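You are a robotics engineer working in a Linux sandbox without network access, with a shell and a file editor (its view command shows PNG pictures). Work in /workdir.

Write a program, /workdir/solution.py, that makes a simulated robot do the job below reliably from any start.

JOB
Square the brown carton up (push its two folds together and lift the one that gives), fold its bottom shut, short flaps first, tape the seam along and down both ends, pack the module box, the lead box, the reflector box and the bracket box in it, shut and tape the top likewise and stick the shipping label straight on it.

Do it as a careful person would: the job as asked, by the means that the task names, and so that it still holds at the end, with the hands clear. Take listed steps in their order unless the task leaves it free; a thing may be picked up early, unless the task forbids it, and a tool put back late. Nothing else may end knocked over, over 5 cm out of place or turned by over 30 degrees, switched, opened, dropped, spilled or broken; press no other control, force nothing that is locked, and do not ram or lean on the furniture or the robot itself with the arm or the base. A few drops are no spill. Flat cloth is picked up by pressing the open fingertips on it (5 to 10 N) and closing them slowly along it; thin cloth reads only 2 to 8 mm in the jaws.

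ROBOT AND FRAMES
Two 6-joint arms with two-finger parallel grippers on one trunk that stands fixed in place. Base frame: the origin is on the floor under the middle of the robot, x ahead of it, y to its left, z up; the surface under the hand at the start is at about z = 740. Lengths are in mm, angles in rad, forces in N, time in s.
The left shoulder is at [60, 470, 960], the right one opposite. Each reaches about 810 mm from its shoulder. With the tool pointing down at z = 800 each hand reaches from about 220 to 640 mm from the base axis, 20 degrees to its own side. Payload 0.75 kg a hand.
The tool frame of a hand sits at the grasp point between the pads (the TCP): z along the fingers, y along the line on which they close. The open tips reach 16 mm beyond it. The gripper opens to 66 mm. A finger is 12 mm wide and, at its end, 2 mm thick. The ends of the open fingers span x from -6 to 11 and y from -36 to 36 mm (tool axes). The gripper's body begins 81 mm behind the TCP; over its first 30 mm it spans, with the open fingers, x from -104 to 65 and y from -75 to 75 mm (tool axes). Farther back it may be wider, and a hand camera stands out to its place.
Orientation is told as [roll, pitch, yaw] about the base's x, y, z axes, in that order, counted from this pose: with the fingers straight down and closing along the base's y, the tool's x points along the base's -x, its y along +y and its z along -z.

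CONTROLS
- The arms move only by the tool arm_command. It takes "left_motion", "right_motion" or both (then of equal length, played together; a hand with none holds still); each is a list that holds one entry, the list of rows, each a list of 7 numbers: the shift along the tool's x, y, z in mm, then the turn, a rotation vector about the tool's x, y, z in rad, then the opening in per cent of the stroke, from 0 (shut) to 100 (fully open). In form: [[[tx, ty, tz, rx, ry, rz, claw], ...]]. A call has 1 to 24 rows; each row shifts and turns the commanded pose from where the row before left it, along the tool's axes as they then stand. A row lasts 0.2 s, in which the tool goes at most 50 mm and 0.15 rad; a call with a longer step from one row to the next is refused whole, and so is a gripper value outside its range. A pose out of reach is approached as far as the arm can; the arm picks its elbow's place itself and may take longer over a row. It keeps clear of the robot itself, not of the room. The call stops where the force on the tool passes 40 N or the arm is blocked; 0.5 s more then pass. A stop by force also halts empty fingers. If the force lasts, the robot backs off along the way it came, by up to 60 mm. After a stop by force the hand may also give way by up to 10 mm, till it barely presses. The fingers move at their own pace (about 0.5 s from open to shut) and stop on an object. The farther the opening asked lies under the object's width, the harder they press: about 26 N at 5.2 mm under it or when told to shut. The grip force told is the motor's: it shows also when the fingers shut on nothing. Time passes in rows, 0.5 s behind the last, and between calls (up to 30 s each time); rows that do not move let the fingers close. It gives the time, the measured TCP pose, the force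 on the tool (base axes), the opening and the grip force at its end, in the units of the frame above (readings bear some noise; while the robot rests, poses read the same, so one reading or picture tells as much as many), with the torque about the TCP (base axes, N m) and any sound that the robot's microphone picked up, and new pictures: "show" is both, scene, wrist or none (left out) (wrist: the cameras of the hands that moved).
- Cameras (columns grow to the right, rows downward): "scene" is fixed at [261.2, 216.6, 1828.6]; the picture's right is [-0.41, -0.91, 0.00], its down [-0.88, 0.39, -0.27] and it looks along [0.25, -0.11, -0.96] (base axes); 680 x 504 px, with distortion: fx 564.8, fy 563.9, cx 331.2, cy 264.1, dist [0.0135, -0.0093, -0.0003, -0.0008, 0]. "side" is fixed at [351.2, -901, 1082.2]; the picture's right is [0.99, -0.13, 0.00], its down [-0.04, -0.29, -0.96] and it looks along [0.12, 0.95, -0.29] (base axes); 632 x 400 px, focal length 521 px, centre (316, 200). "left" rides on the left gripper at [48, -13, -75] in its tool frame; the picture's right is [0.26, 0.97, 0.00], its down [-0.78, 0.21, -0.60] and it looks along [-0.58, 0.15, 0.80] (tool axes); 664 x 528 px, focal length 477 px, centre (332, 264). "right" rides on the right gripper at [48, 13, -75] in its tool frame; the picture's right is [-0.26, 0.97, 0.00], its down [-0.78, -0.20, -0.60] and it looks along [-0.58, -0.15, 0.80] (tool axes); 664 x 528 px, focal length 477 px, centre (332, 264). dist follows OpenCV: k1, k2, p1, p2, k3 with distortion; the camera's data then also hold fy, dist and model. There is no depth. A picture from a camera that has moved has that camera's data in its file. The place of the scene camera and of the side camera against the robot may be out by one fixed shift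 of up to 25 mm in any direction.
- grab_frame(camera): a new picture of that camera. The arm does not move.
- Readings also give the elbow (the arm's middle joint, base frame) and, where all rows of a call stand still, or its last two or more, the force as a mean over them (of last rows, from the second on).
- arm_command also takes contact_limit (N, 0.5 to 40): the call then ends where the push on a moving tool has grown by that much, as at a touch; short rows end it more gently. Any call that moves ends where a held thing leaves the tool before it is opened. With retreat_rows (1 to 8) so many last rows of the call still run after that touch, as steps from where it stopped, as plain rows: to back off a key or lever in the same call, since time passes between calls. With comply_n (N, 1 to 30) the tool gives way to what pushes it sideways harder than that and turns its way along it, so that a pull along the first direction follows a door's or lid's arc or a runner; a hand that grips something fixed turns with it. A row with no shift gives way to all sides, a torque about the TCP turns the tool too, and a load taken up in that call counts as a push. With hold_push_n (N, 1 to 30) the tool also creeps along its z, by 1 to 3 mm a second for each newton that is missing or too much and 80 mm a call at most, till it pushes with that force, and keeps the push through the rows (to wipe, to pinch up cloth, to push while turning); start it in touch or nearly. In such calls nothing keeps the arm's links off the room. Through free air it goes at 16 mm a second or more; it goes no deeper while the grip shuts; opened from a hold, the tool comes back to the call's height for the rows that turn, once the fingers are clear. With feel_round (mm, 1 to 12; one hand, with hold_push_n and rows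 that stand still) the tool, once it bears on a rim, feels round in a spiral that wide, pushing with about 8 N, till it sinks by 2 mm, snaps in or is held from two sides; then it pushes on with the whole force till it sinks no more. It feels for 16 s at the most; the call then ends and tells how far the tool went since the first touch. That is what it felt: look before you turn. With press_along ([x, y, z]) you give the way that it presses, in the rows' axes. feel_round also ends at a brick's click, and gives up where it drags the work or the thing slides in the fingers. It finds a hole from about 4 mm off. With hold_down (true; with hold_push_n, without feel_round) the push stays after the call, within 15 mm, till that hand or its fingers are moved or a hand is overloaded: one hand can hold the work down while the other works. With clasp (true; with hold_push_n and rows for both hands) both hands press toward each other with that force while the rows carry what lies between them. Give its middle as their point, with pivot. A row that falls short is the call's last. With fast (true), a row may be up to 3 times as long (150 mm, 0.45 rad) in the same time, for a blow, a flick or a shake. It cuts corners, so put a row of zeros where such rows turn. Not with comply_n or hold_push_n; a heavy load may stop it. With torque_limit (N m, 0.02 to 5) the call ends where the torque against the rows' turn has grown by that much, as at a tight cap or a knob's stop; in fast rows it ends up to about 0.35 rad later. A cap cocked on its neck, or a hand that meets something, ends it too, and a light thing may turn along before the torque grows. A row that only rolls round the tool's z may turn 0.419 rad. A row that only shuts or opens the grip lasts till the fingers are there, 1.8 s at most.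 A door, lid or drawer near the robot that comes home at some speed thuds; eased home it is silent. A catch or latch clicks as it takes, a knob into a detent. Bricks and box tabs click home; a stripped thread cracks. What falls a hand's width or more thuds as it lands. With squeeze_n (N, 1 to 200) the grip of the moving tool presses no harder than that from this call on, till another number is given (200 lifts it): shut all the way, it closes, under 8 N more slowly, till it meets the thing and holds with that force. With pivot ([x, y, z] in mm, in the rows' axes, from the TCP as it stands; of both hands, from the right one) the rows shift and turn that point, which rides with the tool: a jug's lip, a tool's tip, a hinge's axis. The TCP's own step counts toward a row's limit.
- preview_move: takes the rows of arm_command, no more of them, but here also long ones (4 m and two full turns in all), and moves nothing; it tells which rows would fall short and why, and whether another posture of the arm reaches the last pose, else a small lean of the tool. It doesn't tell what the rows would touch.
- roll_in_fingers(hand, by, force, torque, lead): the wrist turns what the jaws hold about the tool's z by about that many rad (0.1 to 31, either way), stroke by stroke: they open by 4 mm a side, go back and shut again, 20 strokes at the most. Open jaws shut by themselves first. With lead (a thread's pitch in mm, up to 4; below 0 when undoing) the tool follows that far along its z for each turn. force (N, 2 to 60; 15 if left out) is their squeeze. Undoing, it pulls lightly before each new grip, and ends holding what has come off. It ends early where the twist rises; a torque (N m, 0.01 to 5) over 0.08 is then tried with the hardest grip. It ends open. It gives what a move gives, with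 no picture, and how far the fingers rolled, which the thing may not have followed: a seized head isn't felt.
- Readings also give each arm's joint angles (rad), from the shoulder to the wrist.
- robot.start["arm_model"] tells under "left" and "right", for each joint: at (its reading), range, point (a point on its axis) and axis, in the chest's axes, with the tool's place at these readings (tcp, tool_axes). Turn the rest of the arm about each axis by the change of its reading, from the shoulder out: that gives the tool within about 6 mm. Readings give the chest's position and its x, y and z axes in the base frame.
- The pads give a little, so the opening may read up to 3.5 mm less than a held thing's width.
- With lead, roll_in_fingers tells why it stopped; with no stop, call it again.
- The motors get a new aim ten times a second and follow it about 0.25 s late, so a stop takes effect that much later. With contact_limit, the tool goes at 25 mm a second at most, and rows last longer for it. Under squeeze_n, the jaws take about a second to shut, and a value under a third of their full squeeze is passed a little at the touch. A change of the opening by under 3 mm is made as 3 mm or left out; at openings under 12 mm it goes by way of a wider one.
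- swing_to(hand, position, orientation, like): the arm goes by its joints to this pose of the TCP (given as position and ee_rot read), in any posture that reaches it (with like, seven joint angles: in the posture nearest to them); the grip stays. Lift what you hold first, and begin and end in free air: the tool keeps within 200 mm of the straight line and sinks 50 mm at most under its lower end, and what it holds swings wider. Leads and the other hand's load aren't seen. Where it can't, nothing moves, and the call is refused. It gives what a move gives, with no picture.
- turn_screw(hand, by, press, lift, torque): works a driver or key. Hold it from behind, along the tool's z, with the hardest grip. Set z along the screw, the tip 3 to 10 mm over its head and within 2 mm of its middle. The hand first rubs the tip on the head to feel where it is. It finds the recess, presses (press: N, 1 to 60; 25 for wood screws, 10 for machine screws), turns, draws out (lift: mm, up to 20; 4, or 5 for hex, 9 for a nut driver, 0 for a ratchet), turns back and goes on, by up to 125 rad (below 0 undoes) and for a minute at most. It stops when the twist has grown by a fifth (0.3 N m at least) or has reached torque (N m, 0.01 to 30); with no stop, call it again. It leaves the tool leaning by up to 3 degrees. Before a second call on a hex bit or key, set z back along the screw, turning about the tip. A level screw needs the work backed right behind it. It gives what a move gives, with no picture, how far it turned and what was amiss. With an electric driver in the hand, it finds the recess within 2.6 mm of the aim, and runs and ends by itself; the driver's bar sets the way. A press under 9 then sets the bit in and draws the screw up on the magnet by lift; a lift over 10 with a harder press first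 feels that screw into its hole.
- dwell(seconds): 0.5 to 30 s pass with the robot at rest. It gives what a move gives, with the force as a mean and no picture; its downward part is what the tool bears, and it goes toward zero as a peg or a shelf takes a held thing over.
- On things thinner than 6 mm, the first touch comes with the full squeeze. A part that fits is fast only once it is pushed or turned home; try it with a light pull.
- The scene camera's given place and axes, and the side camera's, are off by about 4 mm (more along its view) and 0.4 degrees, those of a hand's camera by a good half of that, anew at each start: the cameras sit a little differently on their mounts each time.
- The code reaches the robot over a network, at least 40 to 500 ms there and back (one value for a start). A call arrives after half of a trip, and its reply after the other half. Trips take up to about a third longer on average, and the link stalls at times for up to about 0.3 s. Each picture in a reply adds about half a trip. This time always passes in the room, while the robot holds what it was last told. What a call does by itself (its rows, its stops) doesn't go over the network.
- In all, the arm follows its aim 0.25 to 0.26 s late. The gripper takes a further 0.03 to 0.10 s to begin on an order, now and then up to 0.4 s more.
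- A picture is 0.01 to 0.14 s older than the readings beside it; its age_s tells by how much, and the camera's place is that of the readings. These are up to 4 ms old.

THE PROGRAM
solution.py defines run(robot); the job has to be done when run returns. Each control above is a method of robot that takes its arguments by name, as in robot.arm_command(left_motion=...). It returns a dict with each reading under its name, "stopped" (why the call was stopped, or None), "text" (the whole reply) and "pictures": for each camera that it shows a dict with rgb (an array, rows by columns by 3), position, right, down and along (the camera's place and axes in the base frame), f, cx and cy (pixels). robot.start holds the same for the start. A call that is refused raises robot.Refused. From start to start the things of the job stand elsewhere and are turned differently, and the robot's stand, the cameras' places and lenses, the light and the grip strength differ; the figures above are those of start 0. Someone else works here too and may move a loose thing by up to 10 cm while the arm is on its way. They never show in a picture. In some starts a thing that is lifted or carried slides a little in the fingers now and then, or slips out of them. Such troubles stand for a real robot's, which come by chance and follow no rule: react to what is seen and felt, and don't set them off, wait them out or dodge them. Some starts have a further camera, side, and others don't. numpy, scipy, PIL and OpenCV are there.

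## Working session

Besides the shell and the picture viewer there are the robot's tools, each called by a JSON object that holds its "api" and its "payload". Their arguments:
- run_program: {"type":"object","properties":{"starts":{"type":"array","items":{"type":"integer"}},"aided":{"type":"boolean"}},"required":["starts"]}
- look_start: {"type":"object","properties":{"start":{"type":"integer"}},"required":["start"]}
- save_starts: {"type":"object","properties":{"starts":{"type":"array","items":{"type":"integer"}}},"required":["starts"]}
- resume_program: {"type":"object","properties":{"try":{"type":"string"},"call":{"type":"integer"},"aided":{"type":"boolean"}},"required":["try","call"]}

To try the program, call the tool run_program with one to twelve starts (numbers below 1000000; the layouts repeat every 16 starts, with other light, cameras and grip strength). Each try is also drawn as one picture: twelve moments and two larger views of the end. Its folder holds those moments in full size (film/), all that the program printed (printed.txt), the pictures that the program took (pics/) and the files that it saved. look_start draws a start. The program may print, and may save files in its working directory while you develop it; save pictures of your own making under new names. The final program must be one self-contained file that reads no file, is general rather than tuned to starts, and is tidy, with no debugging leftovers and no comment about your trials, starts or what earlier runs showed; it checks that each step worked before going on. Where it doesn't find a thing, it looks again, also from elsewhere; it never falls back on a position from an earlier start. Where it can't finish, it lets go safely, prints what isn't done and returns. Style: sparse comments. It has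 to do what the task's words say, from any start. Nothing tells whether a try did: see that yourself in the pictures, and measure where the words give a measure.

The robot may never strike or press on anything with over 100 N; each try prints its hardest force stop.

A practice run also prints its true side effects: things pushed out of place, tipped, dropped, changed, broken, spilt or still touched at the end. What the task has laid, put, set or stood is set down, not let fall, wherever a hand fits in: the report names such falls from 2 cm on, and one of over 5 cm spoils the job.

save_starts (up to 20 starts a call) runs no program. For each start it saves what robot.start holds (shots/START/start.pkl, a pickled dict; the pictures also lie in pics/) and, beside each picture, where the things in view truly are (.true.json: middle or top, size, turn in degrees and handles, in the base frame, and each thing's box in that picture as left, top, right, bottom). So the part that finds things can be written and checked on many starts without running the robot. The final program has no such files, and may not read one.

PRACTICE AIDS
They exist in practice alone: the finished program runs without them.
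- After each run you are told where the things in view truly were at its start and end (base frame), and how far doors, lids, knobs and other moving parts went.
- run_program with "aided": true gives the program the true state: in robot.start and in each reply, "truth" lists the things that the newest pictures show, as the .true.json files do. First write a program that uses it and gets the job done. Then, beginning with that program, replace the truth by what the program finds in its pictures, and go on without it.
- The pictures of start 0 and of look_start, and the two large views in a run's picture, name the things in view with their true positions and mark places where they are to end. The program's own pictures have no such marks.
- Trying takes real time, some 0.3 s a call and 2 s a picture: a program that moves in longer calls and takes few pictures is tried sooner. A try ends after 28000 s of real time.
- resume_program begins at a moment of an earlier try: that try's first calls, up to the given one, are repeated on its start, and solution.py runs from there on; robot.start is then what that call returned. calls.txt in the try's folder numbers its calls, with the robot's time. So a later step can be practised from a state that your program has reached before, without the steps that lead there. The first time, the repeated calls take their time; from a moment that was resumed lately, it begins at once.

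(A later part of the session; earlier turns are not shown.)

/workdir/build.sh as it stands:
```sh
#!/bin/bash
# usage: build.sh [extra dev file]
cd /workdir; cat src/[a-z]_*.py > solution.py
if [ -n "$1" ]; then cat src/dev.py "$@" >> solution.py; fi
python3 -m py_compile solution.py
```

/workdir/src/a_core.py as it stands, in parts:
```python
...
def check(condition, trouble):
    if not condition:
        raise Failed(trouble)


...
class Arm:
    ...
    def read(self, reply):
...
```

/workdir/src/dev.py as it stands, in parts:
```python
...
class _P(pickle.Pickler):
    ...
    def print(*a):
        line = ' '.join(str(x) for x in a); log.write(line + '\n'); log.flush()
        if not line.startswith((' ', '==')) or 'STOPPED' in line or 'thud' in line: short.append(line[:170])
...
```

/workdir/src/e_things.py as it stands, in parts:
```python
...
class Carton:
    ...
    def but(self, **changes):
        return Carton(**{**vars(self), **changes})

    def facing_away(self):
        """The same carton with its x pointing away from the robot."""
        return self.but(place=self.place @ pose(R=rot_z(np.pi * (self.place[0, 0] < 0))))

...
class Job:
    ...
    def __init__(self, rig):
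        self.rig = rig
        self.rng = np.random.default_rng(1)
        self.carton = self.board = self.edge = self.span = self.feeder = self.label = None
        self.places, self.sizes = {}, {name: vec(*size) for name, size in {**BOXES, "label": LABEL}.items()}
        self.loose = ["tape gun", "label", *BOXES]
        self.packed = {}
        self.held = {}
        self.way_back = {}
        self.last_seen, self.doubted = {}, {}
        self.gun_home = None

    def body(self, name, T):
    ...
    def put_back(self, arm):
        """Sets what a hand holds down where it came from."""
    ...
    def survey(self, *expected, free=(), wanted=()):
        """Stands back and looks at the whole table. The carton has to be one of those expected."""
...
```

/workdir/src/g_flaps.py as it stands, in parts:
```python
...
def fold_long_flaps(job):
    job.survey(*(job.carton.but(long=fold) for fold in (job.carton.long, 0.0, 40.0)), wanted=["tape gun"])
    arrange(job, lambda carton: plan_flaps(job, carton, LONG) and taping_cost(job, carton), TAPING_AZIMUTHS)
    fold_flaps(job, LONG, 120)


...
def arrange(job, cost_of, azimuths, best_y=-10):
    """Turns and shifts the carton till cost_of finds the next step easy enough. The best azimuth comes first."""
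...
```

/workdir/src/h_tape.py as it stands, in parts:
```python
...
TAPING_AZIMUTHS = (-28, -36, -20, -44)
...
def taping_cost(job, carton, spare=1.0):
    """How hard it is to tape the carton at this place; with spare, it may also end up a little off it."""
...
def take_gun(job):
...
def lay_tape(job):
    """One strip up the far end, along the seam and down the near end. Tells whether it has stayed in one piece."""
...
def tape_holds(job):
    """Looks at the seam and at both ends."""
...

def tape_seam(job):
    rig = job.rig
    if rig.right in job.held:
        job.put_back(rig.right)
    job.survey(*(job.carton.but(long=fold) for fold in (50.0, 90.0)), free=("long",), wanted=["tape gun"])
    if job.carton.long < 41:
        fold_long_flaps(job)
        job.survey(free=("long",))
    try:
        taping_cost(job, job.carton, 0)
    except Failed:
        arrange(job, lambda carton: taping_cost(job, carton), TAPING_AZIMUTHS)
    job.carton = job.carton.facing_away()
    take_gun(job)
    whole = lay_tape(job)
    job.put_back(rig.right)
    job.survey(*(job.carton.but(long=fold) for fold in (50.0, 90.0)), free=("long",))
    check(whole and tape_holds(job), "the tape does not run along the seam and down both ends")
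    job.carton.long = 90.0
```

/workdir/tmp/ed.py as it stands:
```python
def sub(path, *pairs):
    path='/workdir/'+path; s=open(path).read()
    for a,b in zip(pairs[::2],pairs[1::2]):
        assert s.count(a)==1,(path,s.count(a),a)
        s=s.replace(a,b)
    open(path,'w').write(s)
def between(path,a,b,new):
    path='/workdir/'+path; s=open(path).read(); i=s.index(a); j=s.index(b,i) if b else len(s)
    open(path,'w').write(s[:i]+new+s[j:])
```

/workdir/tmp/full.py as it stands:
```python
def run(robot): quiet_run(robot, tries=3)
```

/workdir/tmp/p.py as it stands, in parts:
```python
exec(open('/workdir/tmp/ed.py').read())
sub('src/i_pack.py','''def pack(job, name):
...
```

```bash
cd /workdir && python3 - <<'E'
import cv2
a=cv2.imread('runs/112_start55/pics/972_scene.png'); print(a.shape)
cv2.imwrite('tmp/a.png', cv2.resize(a,None,fx=2,fy=2,interpolation=cv2.INTER_CUBIC))
E
tail -30 runs/112_start55/log.txt | cut -c1-260; ls runs/112_start55 runs/112_start55/film; grep -n -i "gun" runs/110_start54/printed.txt | head -20; cat tmp/d1.txt tmp/d2.txt
```

```text
(504, 680, 3)
  survey [613] [403. -10.] az -49 103 th 90 short 88 long -55 | true [([349.0, -57.0, 792.0], 130.0, 90)]
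  glance [623] | true [406.  -5. 792.] az -50 axis [  0   0 100] th 88 bb=90 bt=-54 fb=90 ft=-56 lt=83 rt=82
  survey [641] [404.  -8.] az -39 103 th 90 short 88 long -55 | true [405.  -3. 792.] az -40 axis [  0   0 100] th 88 bb=90 bt=-53 fb=90 ft=-56 lt=83 rt=82
  glance [651] | true [405.  -3. 792.] az -40 axis [  0   0 100] th 88 bb=90 bt=-53 fb=90 ft=-56 lb=90 lt=83 rt=82
== ck_16_fold_long_flaps: call 660 t 1651 cpu 65
  survey [667] [404.  -9.] az -40 103 th 90 short 88 long 56 | true [([357.0, -62.0, 792.0], 141.0, 90)]
  glance [672] | true [406.  -3. 792.] az -39 axis [  0   0 100] th 90 bb=90 bt=50 fb=90 ft=49 lb=90 lt=87 rt=87
  glance [683] | true [406.  -3. 792.] az -39 axis [  0   0 100] th 90 bb=90 bt=50 fb=90 ft=49 lt=87 rt=87
   #690 arm_command: heard: rip
   #693 arm_command: heard: snap, rip
   #696 arm_command: heard: snap, rip
   #697 arm_command: heard: rip
   #702 arm_command: heard: rip
   #703 arm_command: heard: rip, rip, rip
   #716 arm_command: heard: rip, rip, rip
   #720 arm_command: heard: rip
   #721 arm_command: heard: rip
   #725 arm_command: heard: rip, snap, rip
   #727 arm_command: heard: snap
   #732 swing_to: heard: thud
   #733 arm_command: stopped in row 13 (right hand): the held thing left the tool; the commanded pose is now the measured one | STOPPED stopped in row 13 (right hand): the held thing left the tool; the commanded pose is n
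tape seam: stopped in row 13 (right hand): the held thing left the tool; the commanded pose is now the measured one
    misses left [1.8 0.7 4.1] F [-4.0, 2.7, -0.4] w 0.0 right [0. 0. 0.] F [2.2, -0.4, 0.7] w 0.0
tape seam: the tape gun is nowhere in sight
    misses left [ 0.1 -0.6 -0.9] F [-2.4, -3.8, -4.4] w 65.9 right [ 1.1 -1.2  1.2] F [-0.2, 0.2, 0.3] w 65.9
tape seam: the tape gun is nowhere in sight
    misses left [ 0.5 -0.7 -0.5] F [-2.8, -4.2, -4.6] w 65.9 right [ 0.8 -1.   1. ] F [-0.6, 0.7, -0.1] w 65.9
GAVE UP Failed('the tape gun is nowhere in sight') ['tape_seam:2496', 'survey:2979', 'survey:1391', 'find:1371']
== ck_failed: call 925 t 2012 cpu 73
end [927] | true [([357.0, -62.0, 792.0], 141.0, 90)]
runs/112_start55:
calls.txt
ck_00_calibrate.pkl
ck_01_take_stock.pkl
ck_02_open_flat.pkl
ck_03_stand_up.pkl
ck_04_make_square.pkl
ck_05_fold_short_flaps.pkl
ck_06_fold_long_flaps.pkl
ck_07_tape_seam.pkl
ck_08_turn_over.pkl
ck_09_spread_flaps.pkl
ck_10_pack.pkl
ck_11_shove_module.pkl
ck_12_pack.pkl
ck_13_pack.pkl
ck_14_pack.pkl
ck_15_fold_short_flaps.pkl
ck_16_fold_long_flaps.pkl
ck_failed.pkl
film
film.png
log.txt
pics
printed.txt
solution.py

runs/112_start55/film:
00_0s.png
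01_169s.png
02_516s.png
03_874s.png
04_977s.png
05_1080s.png
06_1158s.png
07_1307s.png
08_1483s.png
09_1670s.png
10_1884s.png
11_2013s.png
```

View /workdir/tmp/a.png

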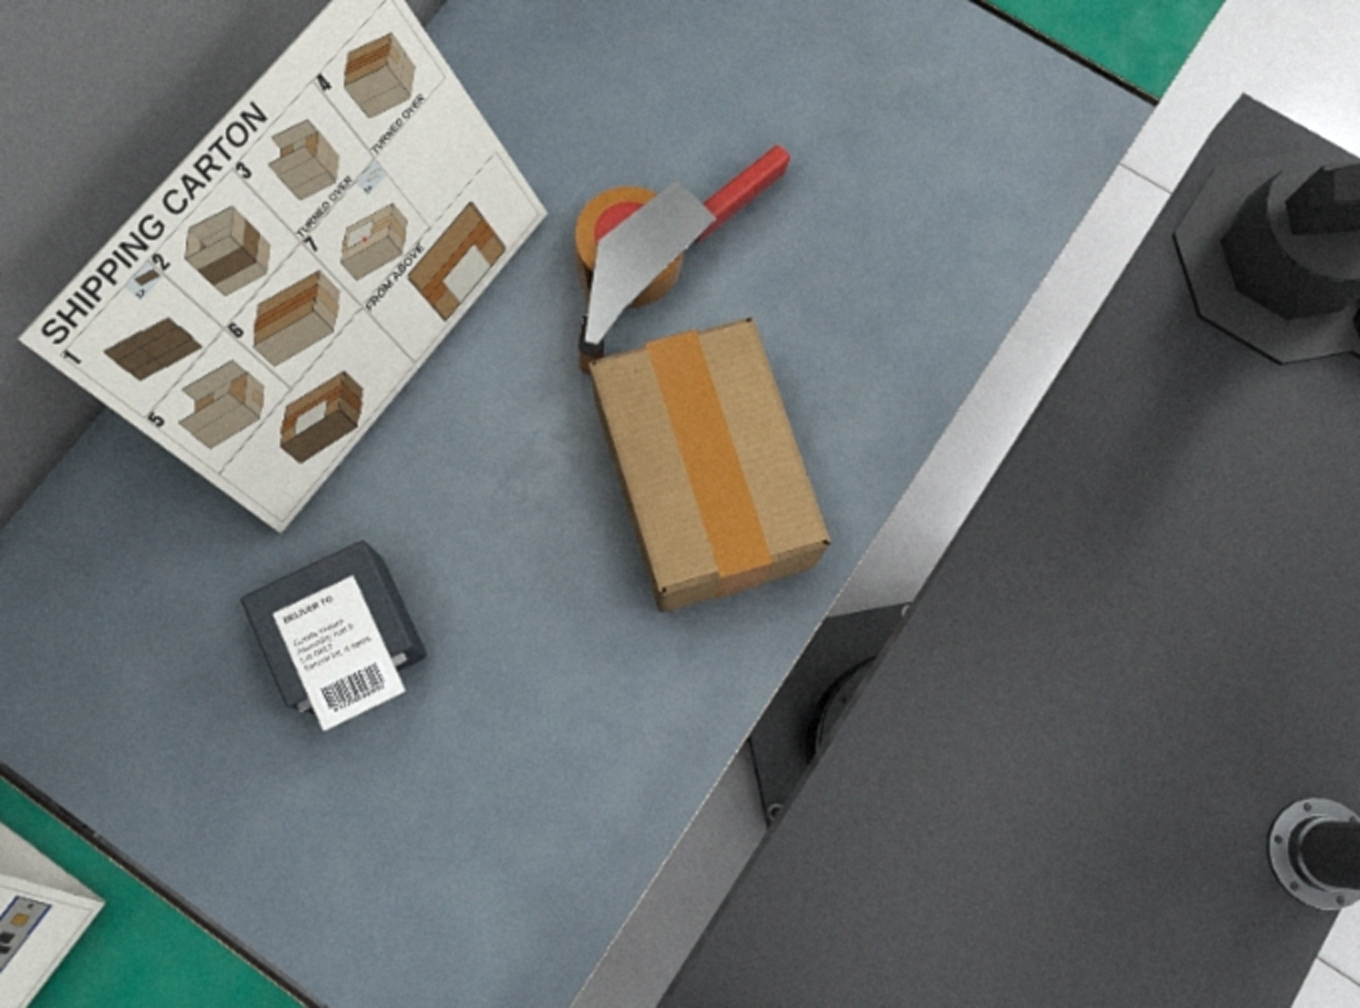

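```bash
cd /workdir && sleep 100; cat tmp/d1.txt tmp/d2.txt; nproc
```

```text
   (slide gun) [ 500. -300.    0.]
   (slide gun) [ 470. -245.   14.]
0 ok 569 calls [387. -10.] az -36 103 th 90 short 88 long 90 {'mod': array([ 0., 44.]), 'lea': array([  0., -36.]), 'ref': array([  0., -30.]), 'bra': array([  0., -30.])}
   (aside) lead box [ 364.  520. -116.]
1 ok 536 calls [397. -10.] az -36 103 th 90 short 88 long 90 {'mod': array([ 0., 44.]), 'lea': array([  0., -36.]), 'ref': array([  0., -30.]), 'bra': array([  0., -30.])}
2 ok 546 calls [399. -10.] az -36 103 th 90 short 88 long 90 {'mod': array([ 0., 44.]), 'lea': array([  0., -36.]), 'ref': array([  0., -30.]), 'bra': array([  0., -30.])}
3 ok 550 calls [363.  14.] az -28 103 th 90 short 88 long 90 {'mod': array([ 0., 44.]), 'lea': array([  0., -36.]), 'ref': array([  0., -30.]), 'bra': array([  0., -30.])}
   (draw near) lead box
   (draw near) lead box
4 ok 569 calls [403. -10.] az -36 103 th 90 short 88 long 90 {'mod': array([ 0., 44.]), 'lea': array([  0., -36.]), 'ref': array([  0., -30.]), 'bra': array([  0., -30.])}
   (draw near) lead box
   (aside) lead box [418. 400.  91.]
8 ok 615 calls [391. -10.] az -36 103 th 90 short 88 long 90 {'mod': array([ 0., 44.]), 'lea': array([  0., -36.]), 'ref': array([  0., -30.]), 'bra': array([  0., -30.])}
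9 ok 549 calls [399. -10.] az -36 103 th 90 short 88 long 90 {'mod': array([ 0., 44.]), 'lea': array([  0., -36.]), 'ref': array([  0., -30.]), 'bra': array([  0., -30.])}
   (slide gun) [ 440. -420.    0.]
   (slide gun) [ 413. -384.   -3.]
10 ok 588 calls [399. -10.] az -36 103 th 90 short 88 long 90 {'mod': array([ 0., 44.]), 'lea': array([  0., -36.]), 'ref': array([  0., -30.]), 'bra': array([  0., -30.])}
11 ok 551 calls [401. -10.] az -36 103 th 90 short 88 long 90 {'mod': array([ 0., 44.]), 'lea': array([  0., -36.]), 'ref': array([  0., -30.]), 'bra': array([  0., -30.])}
12 ok 547 calls [397. -10.] az -36 103 th 90 short 88 long 90 {'mod': array([ 0., 44.]), 'lea': array([  0., -36.]), 'ref': array([  0., -30.]), 'bra': array([  0., -30.])}
13 ok 567 calls [399. -10.] az -36 103 th 90 short 88 long 90 {'mod': array([ 0., 44.]), 'lea': array([  0., -36.]), 'ref': array([  0., -30.]), 'bra': array([  0., -30.])}
2
```

```bash
cd /workdir && cat > tmp/e1.py <<'E'
exec(open('/workdir/tmp/ed.py').read())
between('src/h_tape.py', 'def tape_seam(job):', '    job.carton.long = 90.0\n', '''def apply_tape(job):
    job.survey(*(job.carton.but(long=fold) for fold in (50.0, 90.0)), free=("long",), wanted=["tape gun"])
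    if job.carton.long < 41:
        fold_long_flaps(job)
        job.survey(free=("long",))
    try:
        taping_cost(job, job.carton, 0)
    except Failed:
        arrange(job, lambda carton: taping_cost(job, carton), TAPING_AZIMUTHS)
    job.carton = job.carton.facing_away()
    take_gun(job)
    job.strip_laid = lay_tape(job)
    job.put_back(job.rig.right)


def tape_seam(job):
    if job.rig.right in job.held:
        job.put_back(job.rig.right)
    if not job.strip_laid:
        apply_tape(job)
    job.survey(*(job.carton.but(long=fold) for fold in (50.0, 90.0)), free=("long",))
    holds, job.strip_laid = job.strip_laid and tape_holds(job), False
    check(holds, "the tape does not run along the seam and down both ends")
''')
sub('src/e_things.py', "        self.gun_home = None\n", "        self.gun_home, self.strip_laid = None, False\n")
E
cat tmp/ed.py; cp -r src old/src_2140; python3 tmp/e1.py; tail -32 src/h_tape.py; cat tmp/d1.txt tmp/d2.txt | grep -v aside | cut -c1-60
```

```text
def sub(path, *pairs):
    path='/workdir/'+path; s=open(path).read()
    for a,b in zip(pairs[::2],pairs[1::2]):
        assert s.count(a)==1,(path,s.count(a),a)
        s=s.replace(a,b)
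    open(path,'w').write(s)
def between(path,a,b,new):
    path='/workdir/'+path; s=open(path).read(); i=s.index(a); j=s.index(b,i) if b else len(s)
    open(path,'w').write(s[:i]+new+s[j:])
        down = end @ pose((END, 0, 0), rot_y(np.pi / 2))
        inward = azimuth_of(-end[:3, 0])
        directions = [(inward - turn, tilt) for turn in (40, 20, 55, 0, -25) for tilt in (55, 42, 68)]
        if tape_on(job.peek(arm, apply(down, (30, 0, 0)), directions, 230), down, np.arange(8.0, 33, 2)).mean() < 0.9:
            return False
    return True


def apply_tape(job):
    job.survey(*(job.carton.but(long=fold) for fold in (50.0, 90.0)), free=("long",), wanted=["tape gun"])
    if job.carton.long < 41:
        fold_long_flaps(job)
        job.survey(free=("long",))
    try:
        taping_cost(job, job.carton, 0)
    except Failed:
        arrange(job, lambda carton: taping_cost(job, carton), TAPING_AZIMUTHS)
    job.carton = job.carton.facing_away()
    take_gun(job)
    job.strip_laid = lay_tape(job)
    job.put_back(job.rig.right)


def tape_seam(job):
    if job.rig.right in job.held:
        job.put_back(job.rig.right)
    if not job.strip_laid:
        apply_tape(job)
    job.survey(*(job.carton.but(long=fold) for fold in (50.0, 90.0)), free=("long",))
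    holds, job.strip_laid = job.strip_laid and tape_holds(job), False
    check(holds, "the tape does not run along the seam and down both ends")
    job.carton.long = 90.0
   (slide gun) [ 500. -300.    0.]
   (slide gun) [ 470. -245.   14.]
0 ok 569 calls [387. -10.] az -36 103 th 90 short 88 long 90
1 ok 536 calls [397. -10.] az -36 103 th 90 short 88 long 90
2 ok 546 calls [399. -10.] az -36 103 th 90 short 88 long 90
3 ok 550 calls [363.  14.] az -28 103 th 90 short 88 long 90
   (draw near) lead box
   (draw near) lead box
4 ok 569 calls [403. -10.] az -36 103 th 90 short 88 long 90
   (draw near) reflector box
5 ok 588 calls [363.  14.] az -28 103 th 90 short 88 long 90
   (draw near) lead box
8 ok 615 calls [391. -10.] az -36 103 th 90 short 88 long 90
9 ok 549 calls [399. -10.] az -36 103 th 90 short 88 long 90
   (slide gun) [ 440. -420.    0.]
   (slide gun) [ 413. -384.   -3.]
10 ok 588 calls [399. -10.] az -36 103 th 90 short 88 long 9
11 ok 551 calls [401. -10.] az -36 103 th 90 short 88 long 9
12 ok 547 calls [397. -10.] az -36 103 th 90 short 88 long 9
13 ok 567 calls [399. -10.] az -36 103 th 90 short 88 long 9
14 ok 544 calls [397. -10.] az -36 103 th 90 short 88 long 9
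```

```bash
cd /workdir && sleep 30; cat tmp/d1.txt tmp/d2.txt | grep -E "^(6|7|15) " | cut -c1-100; ./build.sh tmp/full.py
```

```text
6 ok 566 calls [399. -10.] az -36 103 th 90 short 88 long 90 {'mod': array([ 0., 44.]), 'lea': array
7 ok 516 calls [381. -10.] az -28 103 th 90 short 88 long 90 {'mod': array([ 0., 44.]), 'lea': array
15 ok 547 calls [399. -10.] az -36 103 th 90 short 88 long 90 {'mod': array([ 0., 44.]), 'lea': arra
```

{"api": "run_program", "payload": {"starts": [59,60,61,62,63,64,65,66,67,68,69,71], "aided": true}}

```text
start 59: the program ran to its end; ended at 984 s after 442 calls; force stops 0; side effects: none; picture: runs/116_start59/film.png
truly, at the start (base frame, mm): brown carton middle [425.0, 55.0, 742.0], turned -90.0 degrees; module box middle [315.0, 315.0, 758.0], turned -88.0 degrees; brown carton inside top [380.0, 55.0, 818.0], turned -90.0 degrees; lead box middle [408.0, 321.0, 755.0], turned 24.0 degrees; reflector box middle [430.0, 435.0, 751.0], turned -18.0 degrees; bracket box middle [387.0, -498.0, 756.0], turned 164.0 degrees; shipping label middle [555.0, 270.0, 815.0], turned -90.0 degrees; brown carton back bottom flap middle [336.0, -95.0, 751.0], turned to 0.0 degrees (shut 90.0, open 0.0); brown carton back wall middle [425.0, -95.0, 751.0], turned to 178.0 degrees (shut 90.0, open 0.0); brown carton front bottom flap middle [336.0, 55.0, 742.0], turned to 0.0 degrees (shut 90.0, open 0.0); brown carton left bottom flap middle [340.0, 90.0, 748.0], turned to 0.0 degrees (shut 90.0, open 0.0); brown carton back top flap middle [514.0, -95.0, 751.0], turned to 0.0 degrees (shut 90.0, open 0.0); brown carton left wall middle [425.0, 90.0, 748.0], turned to 2.0 degrees (shut 90.0, open 0.0); label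 feeder middle [581.0, 270.0, 777.0], turned -90.0 degrees; brown carton front top flap middle [514.0, 55.0, 742.0], turned to 0.0 degrees (shut 90.0, open 0.0); brown carton left top flap middle [510.0, 90.0, 748.0], turned to 0.0 degrees (shut 90.0, open 0.0)
truly, at the end (base frame, mm): brown carton middle [394.0, -37.0, 792.0], turned 169.0 degrees; module box middle [315.0, 315.0, 758.0], turned -88.0 degrees; brown carton inside top [408.0, 38.0, 748.0], turned 169.0 degrees; lead box middle [408.0, 321.0, 755.0], turned 24.0 degrees; reflector box middle [430.0, 435.0, 751.0], turned -18.0 degrees; bracket box middle [387.0, -498.0, 756.0], turned 164.0 degrees; shipping label middle [555.0, 270.0, 815.0], turned -90.0 degrees
truly, parts that move: brown carton back bottom flap turns from 90 (shut) to 0 (open) degrees: 0 at the start, -7.4 to 90.3 on the way, 89.9 at the end; brown carton back wall turns from 90 (shut) to 0 (open) degrees: 178 at the start, 54.6 to 178 on the way, 91.3 at the end; brown carton front bottom flap turns from 90 (shut) to 0 (open) degrees: 0 at the start, -0.6 to 90.3 on the way, 90.1 at the end; brown carton left bottom flap turns from 90 (shut) to 0 (open) degrees: 0 at the start, 0 to 141.1 on the way, 89.8 at the end; brown carton back top flap turns from 90 (shut) to 0 (open) degrees: 0 at the start, -1.5 to 7.7 on the way, 1.4 at the end; brown carton left wall turns from 90 (shut) to 0 (open) degrees: 2 at the start, 2 to 125.4 on the way, 88.7 at the end; brown carton front top flap turns from 90 (shut) to 0 (open) degrees: 0 at the start, -0.6 to 7.1 on the way, 1 at the end; brown carton left top flap turns from 90 (shut) to 0 (open) degrees: 0 at the start, -0.5 to 0 on the way, -0.3 at the end
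turn over: the carton is not turned over
turn over: the carton is not turned over
turn over: the carton is not turned over
GAVE UP Failed('the carton is not turned over') ['turn_over:2159', 'check:22']
end [442] | true [([394.0, -37.0, 792.0], 169.0, 90)]

start 60: the program ran to its end; ended at 316 s after 197 calls; force stops 0; side effects: none; picture: runs/116_start60/film.png
truly, at the start (base frame, mm): brown carton middle [428.0, 97.0, 742.0], turned -71.0 degrees; module box middle [378.0, 320.0, 758.0], turned -80.0 degrees; brown carton inside top [386.0, 82.0, 818.0], turned -71.0 degrees; lead box middle [484.0, 361.0, 755.0], turned -14.0 degrees; reflector box middle [497.0, 474.0, 751.0], turned 7.0 degrees; bracket box middle [534.0, -449.0, 756.0], turned -41.0 degrees; shipping label middle [637.0, 297.0, 815.0], turned -79.0 degrees; brown carton left wall middle [417.0, 130.0, 748.0], turned to 2.0 degrees (shut 90.0, open 0.0); brown carton left top flap middle [497.0, 158.0, 748.0], turned to 0.0 degrees (shut 90.0, open 0.0); brown carton left bottom flap middle [337.0, 102.0, 748.0], turned to 0.0 degrees (shut 90.0, open 0.0); brown carton front top flap middle [512.0, 127.0, 742.0], turned to 0.0 degrees (shut 90.0, open 0.0); brown carton back bottom flap middle [394.0, -74.0, 751.0], turned to 0.0 degrees (shut 90.0, open 0.0); brown carton front bottom flap middle [345.0, 68.0, 742.0], turned to 0.0 degrees (shut 90.0, open 0.0); label feeder middle [663.0, 302.0, 777.0], turned -79.0 degrees; brown carton right bottom flap middle [409.0, -106.0, 744.0], turned to -0.0 degrees (shut 90.0, open 0.0); brown carton back wall middle [478.0, -44.0, 751.0], turned to 178.0 degrees (shut 90.0, open 0.0)
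truly, at the end (base frame, mm): brown carton middle [468.0, 84.0, 742.0], turned -89.0 degrees; module box middle [378.0, 320.0, 758.0], turned -80.0 degrees; brown carton inside top [423.0, 84.0, 819.0], turned -89.0 degrees; lead box middle [484.0, 361.0, 755.0], turned -14.0 degrees; reflector box middle [497.0, 474.0, 751.0], turned 7.0 degrees; bracket box middle [534.0, -449.0, 756.0], turned -41.0 degrees; shipping label middle [637.0, 297.0, 815.0], turned -79.0 degrees; brown carton right bottom flap middle [385.0, -101.0, 752.0], turned to 1.3 degrees (shut 90.0, open 0.0); brown carton back bottom flap middle [381.0, -65.0, 765.0], turned to -1.0 degrees (shut 90.0, open 0.0); brown carton right wall middle [470.0, -101.0, 751.0], turned to 7.2 degrees (shut 90.0, open 0.0); brown carton left bottom flap middle [383.0, 119.0, 755.0], turned to 0.1 degrees (shut 90.0, open 0.0); brown carton front bottom flap middle [379.0, 83.0, 742.0], turned to -0.1 degrees (shut 90.0, open 0.0); brown carton back wall middle [469.0, -65.0, 764.0], turned to 172.8 degrees (shut 90.0, open 0.0); brown carton left wall middle [467.0, 120.0, 755.0], turned to 7.2 degrees (shut 90.0, open 0.0); brown carton right top flap middle [555.0, -100.0, 751.0], turned to -0.0 degrees (shut 90.0, open 0.0); brown carton back top flap middle [558.0, -64.0, 764.0], turned to 0.0 degrees (shut 90.0, open 0.0)
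truly, parts that move: brown carton left wall turns from 90 (shut) to 0 (open) degrees: 2 at the start, 2 to 22.9 on the way, 7.2 at the end; brown carton left top flap turns from 90 (shut) to 0 (open) degrees: 0 at the start, 0 to 0 on the way, 0 at the end; brown carton left bottom flap turns from 90 (shut) to 0 (open) degrees: 0 at the start, 0 to 0.1 on the way, 0.1 at the end; brown carton front top flap turns from 90 (shut) to 0 (open) degrees: 0 at the start, 0 to 0.5 on the way, 0.5 at the end; brown carton back bottom flap turns from 90 (shut) to 0 (open) degrees: 0 at the start, -1 to 0 on the way, -1 at the end; brown carton front bottom flap turns from 90 (shut) to 0 (open) degrees: 0 at the start, -0.7 to 0 on the way, -0.1 at the end; brown carton right bottom flap turns from 90 (shut) to 0 (open) degrees: -0 at the start, -0 to 2.2 on the way, 1.3 at the end; brown carton back wall turns from 90 (shut) to 0 (open) degrees: 178 at the start, 157.1 to 178 on the way, 172.8 at the end
open flat: the fold has not given
open flat: the fold has not given
open flat: the fold has not given
GAVE UP Failed('the fold has not given') ['open_flat:1793', 'lift_fold:1780']
end [197] | true [469.  10. 753.] az -89 axis [100   1   0] th 7

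start 61: the program ran to its end; ended at 2301 s after 911 calls; force stops 0; side effects: none; picture: runs/116_start61/film.png
truly, at the start (base frame, mm): brown carton middle [425.0, 55.0, 742.0], turned -90.0 degrees; module box middle [305.0, 272.0, 758.0], turned -105.0 degrees; brown carton inside top [380.0, 55.0, 818.0], turned -90.0 degrees; lead box middle [445.0, 244.0, 755.0], turned 174.0 degrees; reflector box middle [401.0, 463.0, 751.0], turned 10.0 degrees; bracket box middle [419.0, -461.0, 756.0], turned 79.0 degrees; shipping label middle [555.0, 270.0, 815.0], turned -90.0 degrees; label feeder middle [581.0, 270.0, 777.0], turned -90.0 degrees; brown carton back bottom flap middle [336.0, -95.0, 751.0], turned to 0.0 degrees (shut 90.0, open 0.0); brown carton right bottom flap middle [340.0, -130.0, 744.0], turned to -0.0 degrees (shut 90.0, open 0.0); brown carton front bottom flap middle [336.0, 55.0, 742.0], turned to 0.0 degrees (shut 90.0, open 0.0); brown carton left wall middle [425.0, 90.0, 748.0], turned to 2.0 degrees (shut 90.0, open 0.0); brown carton left bottom flap middle [340.0, 90.0, 748.0], turned to 0.0 degrees (shut 90.0, open 0.0); brown carton back wall middle [425.0, -95.0, 751.0], turned to 178.0 degrees (shut 90.0, open 0.0); brown carton left top flap middle [510.0, 90.0, 748.0], turned to 0.0 degrees (shut 90.0, open 0.0); brown carton right wall middle [425.0, -130.0, 744.0], turned to 2.0 degrees (shut 90.0, open 0.0)
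truly, at the end (base frame, mm): brown carton middle [363.0, -71.0, 792.0], turned 142.0 degrees; module box middle [439.0, 25.0, 765.0], turned -37.0 degrees; brown carton inside top [409.0, -10.0, 748.0], turned 142.0 degrees; lead box middle [387.0, -33.0, 758.0], turned 52.0 degrees; reflector box middle [392.0, -25.0, 784.0], turned 53.0 degrees; bracket box middle [397.0, -22.0, 811.0], turned 53.0 degrees; shipping label middle [429.0, 20.0, 845.0], turned -128.0 degrees
truly, parts that move: brown carton back bottom flap turns from 90 (shut) to 0 (open) degrees: 0 at the start, -7.6 to 90.3 on the way, 90 at the end; brown carton right bottom flap turns from 90 (shut) to 0 (open) degrees: -0 at the start, -0 to 139.5 on the way, 89.7 at the end; brown carton front bottom flap turns from 90 (shut) to 0 (open) degrees: 0 at the start, -0.9 to 90.3 on the way, 90 at the end; brown carton left wall turns from 90 (shut) to 0 (open) degrees: 2 at the start, 2 to 125.8 on the way, 88.2 at the end; brown carton left bottom flap turns from 90 (shut) to 0 (open) degrees: 0 at the start, 0 to 138.9 on the way, 89.7 at the end; brown carton back wall turns from 90 (shut) to 0 (open) degrees: 178 at the start, 54.2 to 178 on the way, 91.8 at the end; brown carton left top flap turns from 90 (shut) to 0 (open) degrees: 0 at the start, -0.9 to 136.7 on the way, 90 at the end; brown carton right wall turns from 90 (shut) to 0 (open) degrees: 2 at the start, 2 to 125.8 on the way, 88.2 at the end
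   #149 arm_command: stopped in row 3 (right hand): the held thing left the tool; the commanded pose is now the measured one | STOPPED stopped in row 3 (right hand): the

start 62: the program ran to its end; ended at 1058 s after 442 calls; force stops 2, the hardest at 40 N; side effects: none; picture: runs/116_start62/film.png
truly, at the start (base frame, mm): brown carton middle [439.0, 115.0, 742.0], turned -90.0 degrees; module box middle [376.0, 404.0, 758.0], turned -98.0 degrees; brown carton inside top [395.0, 115.0, 818.0], turned -90.0 degrees; lead box middle [511.0, 316.0, 755.0], turned -26.0 degrees; reflector box middle [514.0, 432.0, 751.0], turned 161.0 degrees; bracket box middle [437.0, -406.0, 756.0], turned -1.0 degrees; shipping label middle [636.0, 352.0, 815.0], turned -113.0 degrees; brown carton back bottom flap middle [351.0, -35.0, 751.0], turned to 0.0 degrees (shut 90.0, open 0.0); brown carton right bottom flap middle [355.0, -71.0, 744.0], turned to -0.0 degrees (shut 90.0, open 0.0); brown carton back wall middle [440.0, -35.0, 751.0], turned to 178.0 degrees (shut 90.0, open 0.0); brown carton front bottom flap middle [350.0, 114.0, 742.0], turned to 0.0 degrees (shut 90.0, open 0.0); brown carton right wall middle [440.0, -70.0, 744.0], turned to 2.0 degrees (shut 90.0, open 0.0); brown carton left bottom flap middle [354.0, 150.0, 748.0], turned to 0.0 degrees (shut 90.0, open 0.0); brown carton left wall middle [439.0, 150.0, 748.0], turned to 2.0 degrees (shut 90.0, open 0.0); brown carton back top flap middle [529.0, -35.0, 751.0], turned to 0.0 degrees (shut 90.0, open 0.0); brown carton right top flap middle [525.0, -70.0, 744.0], turned to -0.0 degrees (shut 90.0, open 0.0)
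truly, at the end (base frame, mm): brown carton middle [320.0, -49.0, 792.0], turned 169.0 degrees; module box middle [376.0, 404.0, 758.0], turned -98.0 degrees; brown carton inside top [335.0, 27.0, 748.0], turned 169.0 degrees; lead box middle [511.0, 316.0, 755.0], turned -26.0 degrees; reflector box middle [514.0, 432.0, 751.0], turned 161.0 degrees; bracket box middle [437.0, -406.0, 756.0], turned -1.0 degrees; shipping label middle [636.0, 352.0, 815.0], turned -113.0 degrees; brown carton back top flap middle [343.0, 102.0, 881.0], turned to 1.3 degrees (shut 90.0, open 0.0); brown carton front top flap middle [325.0, -19.0, 866.0], turned to 52.6 degrees (shut 90.0, open 0.0); brown carton back wall middle [343.0, 103.0, 792.0], turned to 92.6 degrees (shut 90.0, open 0.0); brown carton left top flap middle [441.0, 6.0, 877.0], turned to -0.0 degrees (shut 90.0, open 0.0); brown carton right top flap middle [222.0, 49.0, 877.0], turned to -0.0 degrees (shut 90.0, open 0.0); brown carton back bottom flap middle [336.0, 66.0, 742.0], turned to 90.0 degrees (shut 90.0, open 0.0); brown carton front bottom flap middle [327.0, -11.0, 742.0], turned to 90.1 degrees (shut 90.0, open 0.0); brown carton right wall middle [222.0, 49.0, 792.0], turned to 87.4 degrees (shut 90.0, open 0.0); brown carton left wall middle [441.0, 6.0, 792.0], turned to 87.4 degrees (shut 90.0, open 0.0)
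truly, parts that move: brown carton back bottom flap turns from 90 (shut) to 0 (open) degrees: 0 at the start, -6.9 to 90.3 on the way, 90 at the end; brown carton right bottom flap turns from 90 (shut) to 0 (open) degrees: -0 at the start, -0 to 139.8 on the way, 89.8 at the end; brown carton back wall turns from 90 (shut) to 0 (open) degrees: 178 at the start, 57 to 178 on the way, 92.6 at the end; brown carton front bottom flap turns from 90 (shut) to 0 (open) degrees: 0 at the start, -1.9 to 90.3 on the way, 90.1 at the end; brown carton right wall turns from 90 (shut) to 0 (open) degrees: 2 at the start, 2 to 123 on the way, 87.4 at the end; brown carton left bottom flap turns from 90 (shut) to 0 (open) degrees: 0 at the start, 0 to 142.1 on the way, 89.8 at the end; brown carton left wall turns from 90 (shut) to 0 (open) degrees: 2 at the start, 2 to 123 on the way, 87.4 at the end; brown carton back top flap turns from 90 (shut) to 0 (open) degrees: 0 at the start, -0.4 to 6.1 on the way, 1.3 at the end
turn over: the carton is not turned over
   #369 arm_command: stopped in row 9 (right hand): the force on the tool passed its limit at 40 N (the readings are from after the stop); the commanded pose is now the m
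turn over: stopped in row 9 (right hand): the force on the tool passed its limit at 40 N (the readings are from after the stop); the commanded pose is now the measured on
   #438 arm_command: stopped in row 13 (right hand): the force on the tool passed its limit at 40 N (the readings are from after the stop); the commanded pose is now the 
turn over: stopped in row 13 (right hand): the force on the tool passed its limit at 40 N (the readings are from after the stop); the commanded pose is now the measured o
GAVE UP Failed('stopped in row 13 (right hand): the force on the tool passed its limit at 40 N (the readings are from after the stop); the commanded pose is now the measu
end [442] | true [331.  27. 792.] az -11 axis [  0   0 100] th 87 bb=90 fb=90 ft=53

start 63: the program ran to its end; ended at 1154 s after 508 calls; force stops 1, the hardest at 44 N; side effects: none; picture: runs/116_start63/film.png
truly, at the start (base frame, mm): brown carton middle [449.0, 54.0, 742.0], turned -92.0 degrees; module box middle [278.0, 418.0, 758.0], turned -91.0 degrees; brown carton inside top [404.0, 56.0, 818.0], turned -92.0 degrees; lead box middle [460.0, 279.0, 755.0], turned -127.0 degrees; reflector box middle [390.0, 435.0, 751.0], turned -119.0 degrees; bracket box middle [369.0, -460.0, 756.0], turned -141.0 degrees; shipping label middle [600.0, 267.0, 815.0], turned -97.0 degrees; brown carton back bottom flap middle [354.0, -92.0, 751.0], turned to 0.0 degrees (shut 90.0, open 0.0); brown carton right bottom flap middle [356.0, -128.0, 744.0], turned to -0.0 degrees (shut 90.0, open 0.0); brown carton back wall middle [443.0, -96.0, 751.0], turned to 178.0 degrees (shut 90.0, open 0.0); brown carton right wall middle [441.0, -131.0, 744.0], turned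 to 2.0 degrees (shut 90.0, open 0.0); brown carton front bottom flap middle [360.0, 57.0, 742.0], turned to 0.0 degrees (shut 90.0, open 0.0); brown carton left bottom flap middle [365.0, 92.0, 748.0], turned to 0.0 degrees (shut 90.0, open 0.0); brown carton back top flap middle [531.0, -99.0, 751.0], turned to 0.0 degrees (shut 90.0, open 0.0); brown carton left wall middle [450.0, 89.0, 748.0], turned to 2.0 degrees (shut 90.0, open 0.0); brown carton front top flap middle [537.0, 50.0, 742.0], turned to 0.0 degrees (shut 90.0, open 0.0)
truly, at the end (base frame, mm): brown carton middle [397.0, -46.0, 793.0], turned -178.0 degrees; module box middle [278.0, 418.0, 758.0], turned -91.0 degrees; brown carton inside top [395.0, 31.0, 748.0], turned -178.0 degrees; lead box middle [460.0, 279.0, 755.0], turned -127.0 degrees; reflector box middle [390.0, 435.0, 751.0], turned -119.0 degrees; bracket box middle [369.0, -460.0, 756.0], turned -141.0 degrees; shipping label middle [600.0, 267.0, 815.0], turned -97.0 degrees
truly, parts that move: brown carton back bottom flap turns from 90 (shut) to 0 (open) degrees: 0 at the start, -7.2 to 90.4 on the way, 89.6 at the end; brown carton right bottom flap turns from 90 (shut) to 0 (open) degrees: -0 at the start, -0 to 138.8 on the way, 89.7 at the end; brown carton back wall turns from 90 (shut) to 0 (open) degrees: 178 at the start, 55.9 to 178 on the way, 91.2 at the end; brown carton right wall turns from 90 (shut) to 0 (open) degrees: 2 at the start, 2 to 124.1 on the way, 88.8 at the end; brown carton front bottom flap turns from 90 (shut) to 0 (open) degrees: 0 at the start, -1.2 to 90.4 on the way, 89.9 at the end; brown carton left bottom flap turns from 90 (shut) to 0 (open) degrees: 0 at the start, 0 to 141.8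 on the way, 89.7 at the end; brown carton back top flap turns from 90 (shut) to 0 (open) degrees: 0 at the start, -1.3 to 7 on the way, -1.3 at the end; brown carton left wall turns from 90 (shut) to 0 (open) degrees: 2 at the start, 2 to 124.1 on the way, 88.8 at the end
turn over: the carton is not turned over
   #414 arm_command: stopped in row 9 (right hand): the force on the tool passed its limit at 44 N (the readings are from after the stop); the commanded pose is now the m
turn over: stopped in row 9 (right hand): the force on the tool passed its limit at 44 N (the readings are from after the stop); the commanded pose is now the measured on
spread flaps: the top flaps do not stay spread
spread flaps: the top flaps do not stay spread
spread flaps: the top flaps do not stay spread
GAVE UP Failed('the top flaps do not stay spread') ['spread_flaps:2039', 'check:22']
end [508] | true [([397.0, -46.0, 793.0], -178.0, 90)]

start 64: the program ran to its end; ended at 1865 s after 817 calls; force stops 0; side effects: none; picture: runs/116_start64/film.png
truly, at the start (base frame, mm): brown carton middle [414.0, 85.0, 742.0], turned -65.0 degrees; module box middle [348.0, 312.0, 758.0], turned -66.0 degrees; brown carton inside top [374.0, 66.0, 818.0], turned -65.0 degrees; lead box middle [496.0, 306.0, 755.0], turned 88.0 degrees; reflector box middle [594.0, 490.0, 751.0], turned -179.0 degrees; bracket box middle [415.0, -430.0, 756.0], turned 11.0 degrees; shipping label middle [661.0, 228.0, 815.0], turned -91.0 degrees; brown carton back bottom flap middle [398.0, -89.0, 751.0], turned to 0.0 degrees (shut 90.0, open 0.0); brown carton front bottom flap middle [334.0, 47.0, 742.0], turned to 0.0 degrees (shut 90.0, open 0.0); brown carton left bottom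 flap middle [322.0, 80.0, 748.0], turned to 0.0 degrees (shut 90.0, open 0.0); brown carton right bottom flap middle [416.0, -119.0, 744.0], turned to -0.0 degrees (shut 90.0, open 0.0); brown carton back wall middle [478.0, -51.0, 751.0], turned to 178.0 degrees (shut 90.0, open 0.0); brown carton left wall middle [399.0, 116.0, 748.0], turned to 2.0 degrees (shut 90.0, open 0.0); brown carton left top flap middle [476.0, 153.0, 748.0], turned to 0.0 degrees (shut 90.0, open 0.0); brown carton back top flap middle [558.0, -13.0, 751.0], turned to 0.0 degrees (shut 90.0, open 0.0); brown carton front top flap middle [494.0, 123.0, 742.0], turned to 0.0 degrees (shut 90.0, open 0.0)
truly, at the end (base frame, mm): brown carton middle [362.0, -65.0, 792.0], turned 141.0 degrees; module box middle [443.0, 28.0, 765.0], turned -39.0 degrees; brown carton inside top [411.0, -6.0, 748.0], turned 141.0 degrees; lead box middle [385.0, -29.0, 758.0], turned -130.0 degrees; reflector box middle [389.0, -24.0, 784.0], turned -129.0 degrees; bracket box middle [389.0, -30.0, 811.0], turned -128.0 degrees; shipping label middle [431.0, 20.0, 845.0], turned -129.0 degrees
truly, parts that move: brown carton back bottom flap turns from 90 (shut) to 0 (open) degrees: 0 at the start, -7.6 to 90.3 on the way, 90 at the end; brown carton front bottom flap turns from 90 (shut) to 0 (open) degrees: 0 at the start, -0.6 to 90.3 on the way, 90 at the end; brown carton left bottom flap turns from 90 (shut) to 0 (open) degrees: 0 at the start, 0 to 141.4 on the way, 89.7 at the end; brown carton right bottom flap turns from 90 (shut) to 0 (open) degrees: -0 at the start, -0 to 141.2 on the way, 89.7 at the end; brown carton back wall turns from 90 (shut) to 0 (open) degrees: 178 at the start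, 54.1 to 178 on the way, 90 at the end; brown carton left wall turns from 90 (shut) to 0 (open) degrees: 2 at the start, 2 to 125.9 on the way, 90 at the end; brown carton left top flap turns from 90 (shut) to 0 (open) degrees: 0 at the start, 0 to 136.7 on the way, 90 at the end; brown carton back top flap turns from 90 (shut) to 0 (open) degrees: 0 at the start, -97.7 to 90.3 on the way, 90.3 at the end

start 65: the program ran to its end; ended at 1018 s after 390 calls; force stops 0; side effects: none; picture: runs/116_start65/film.png
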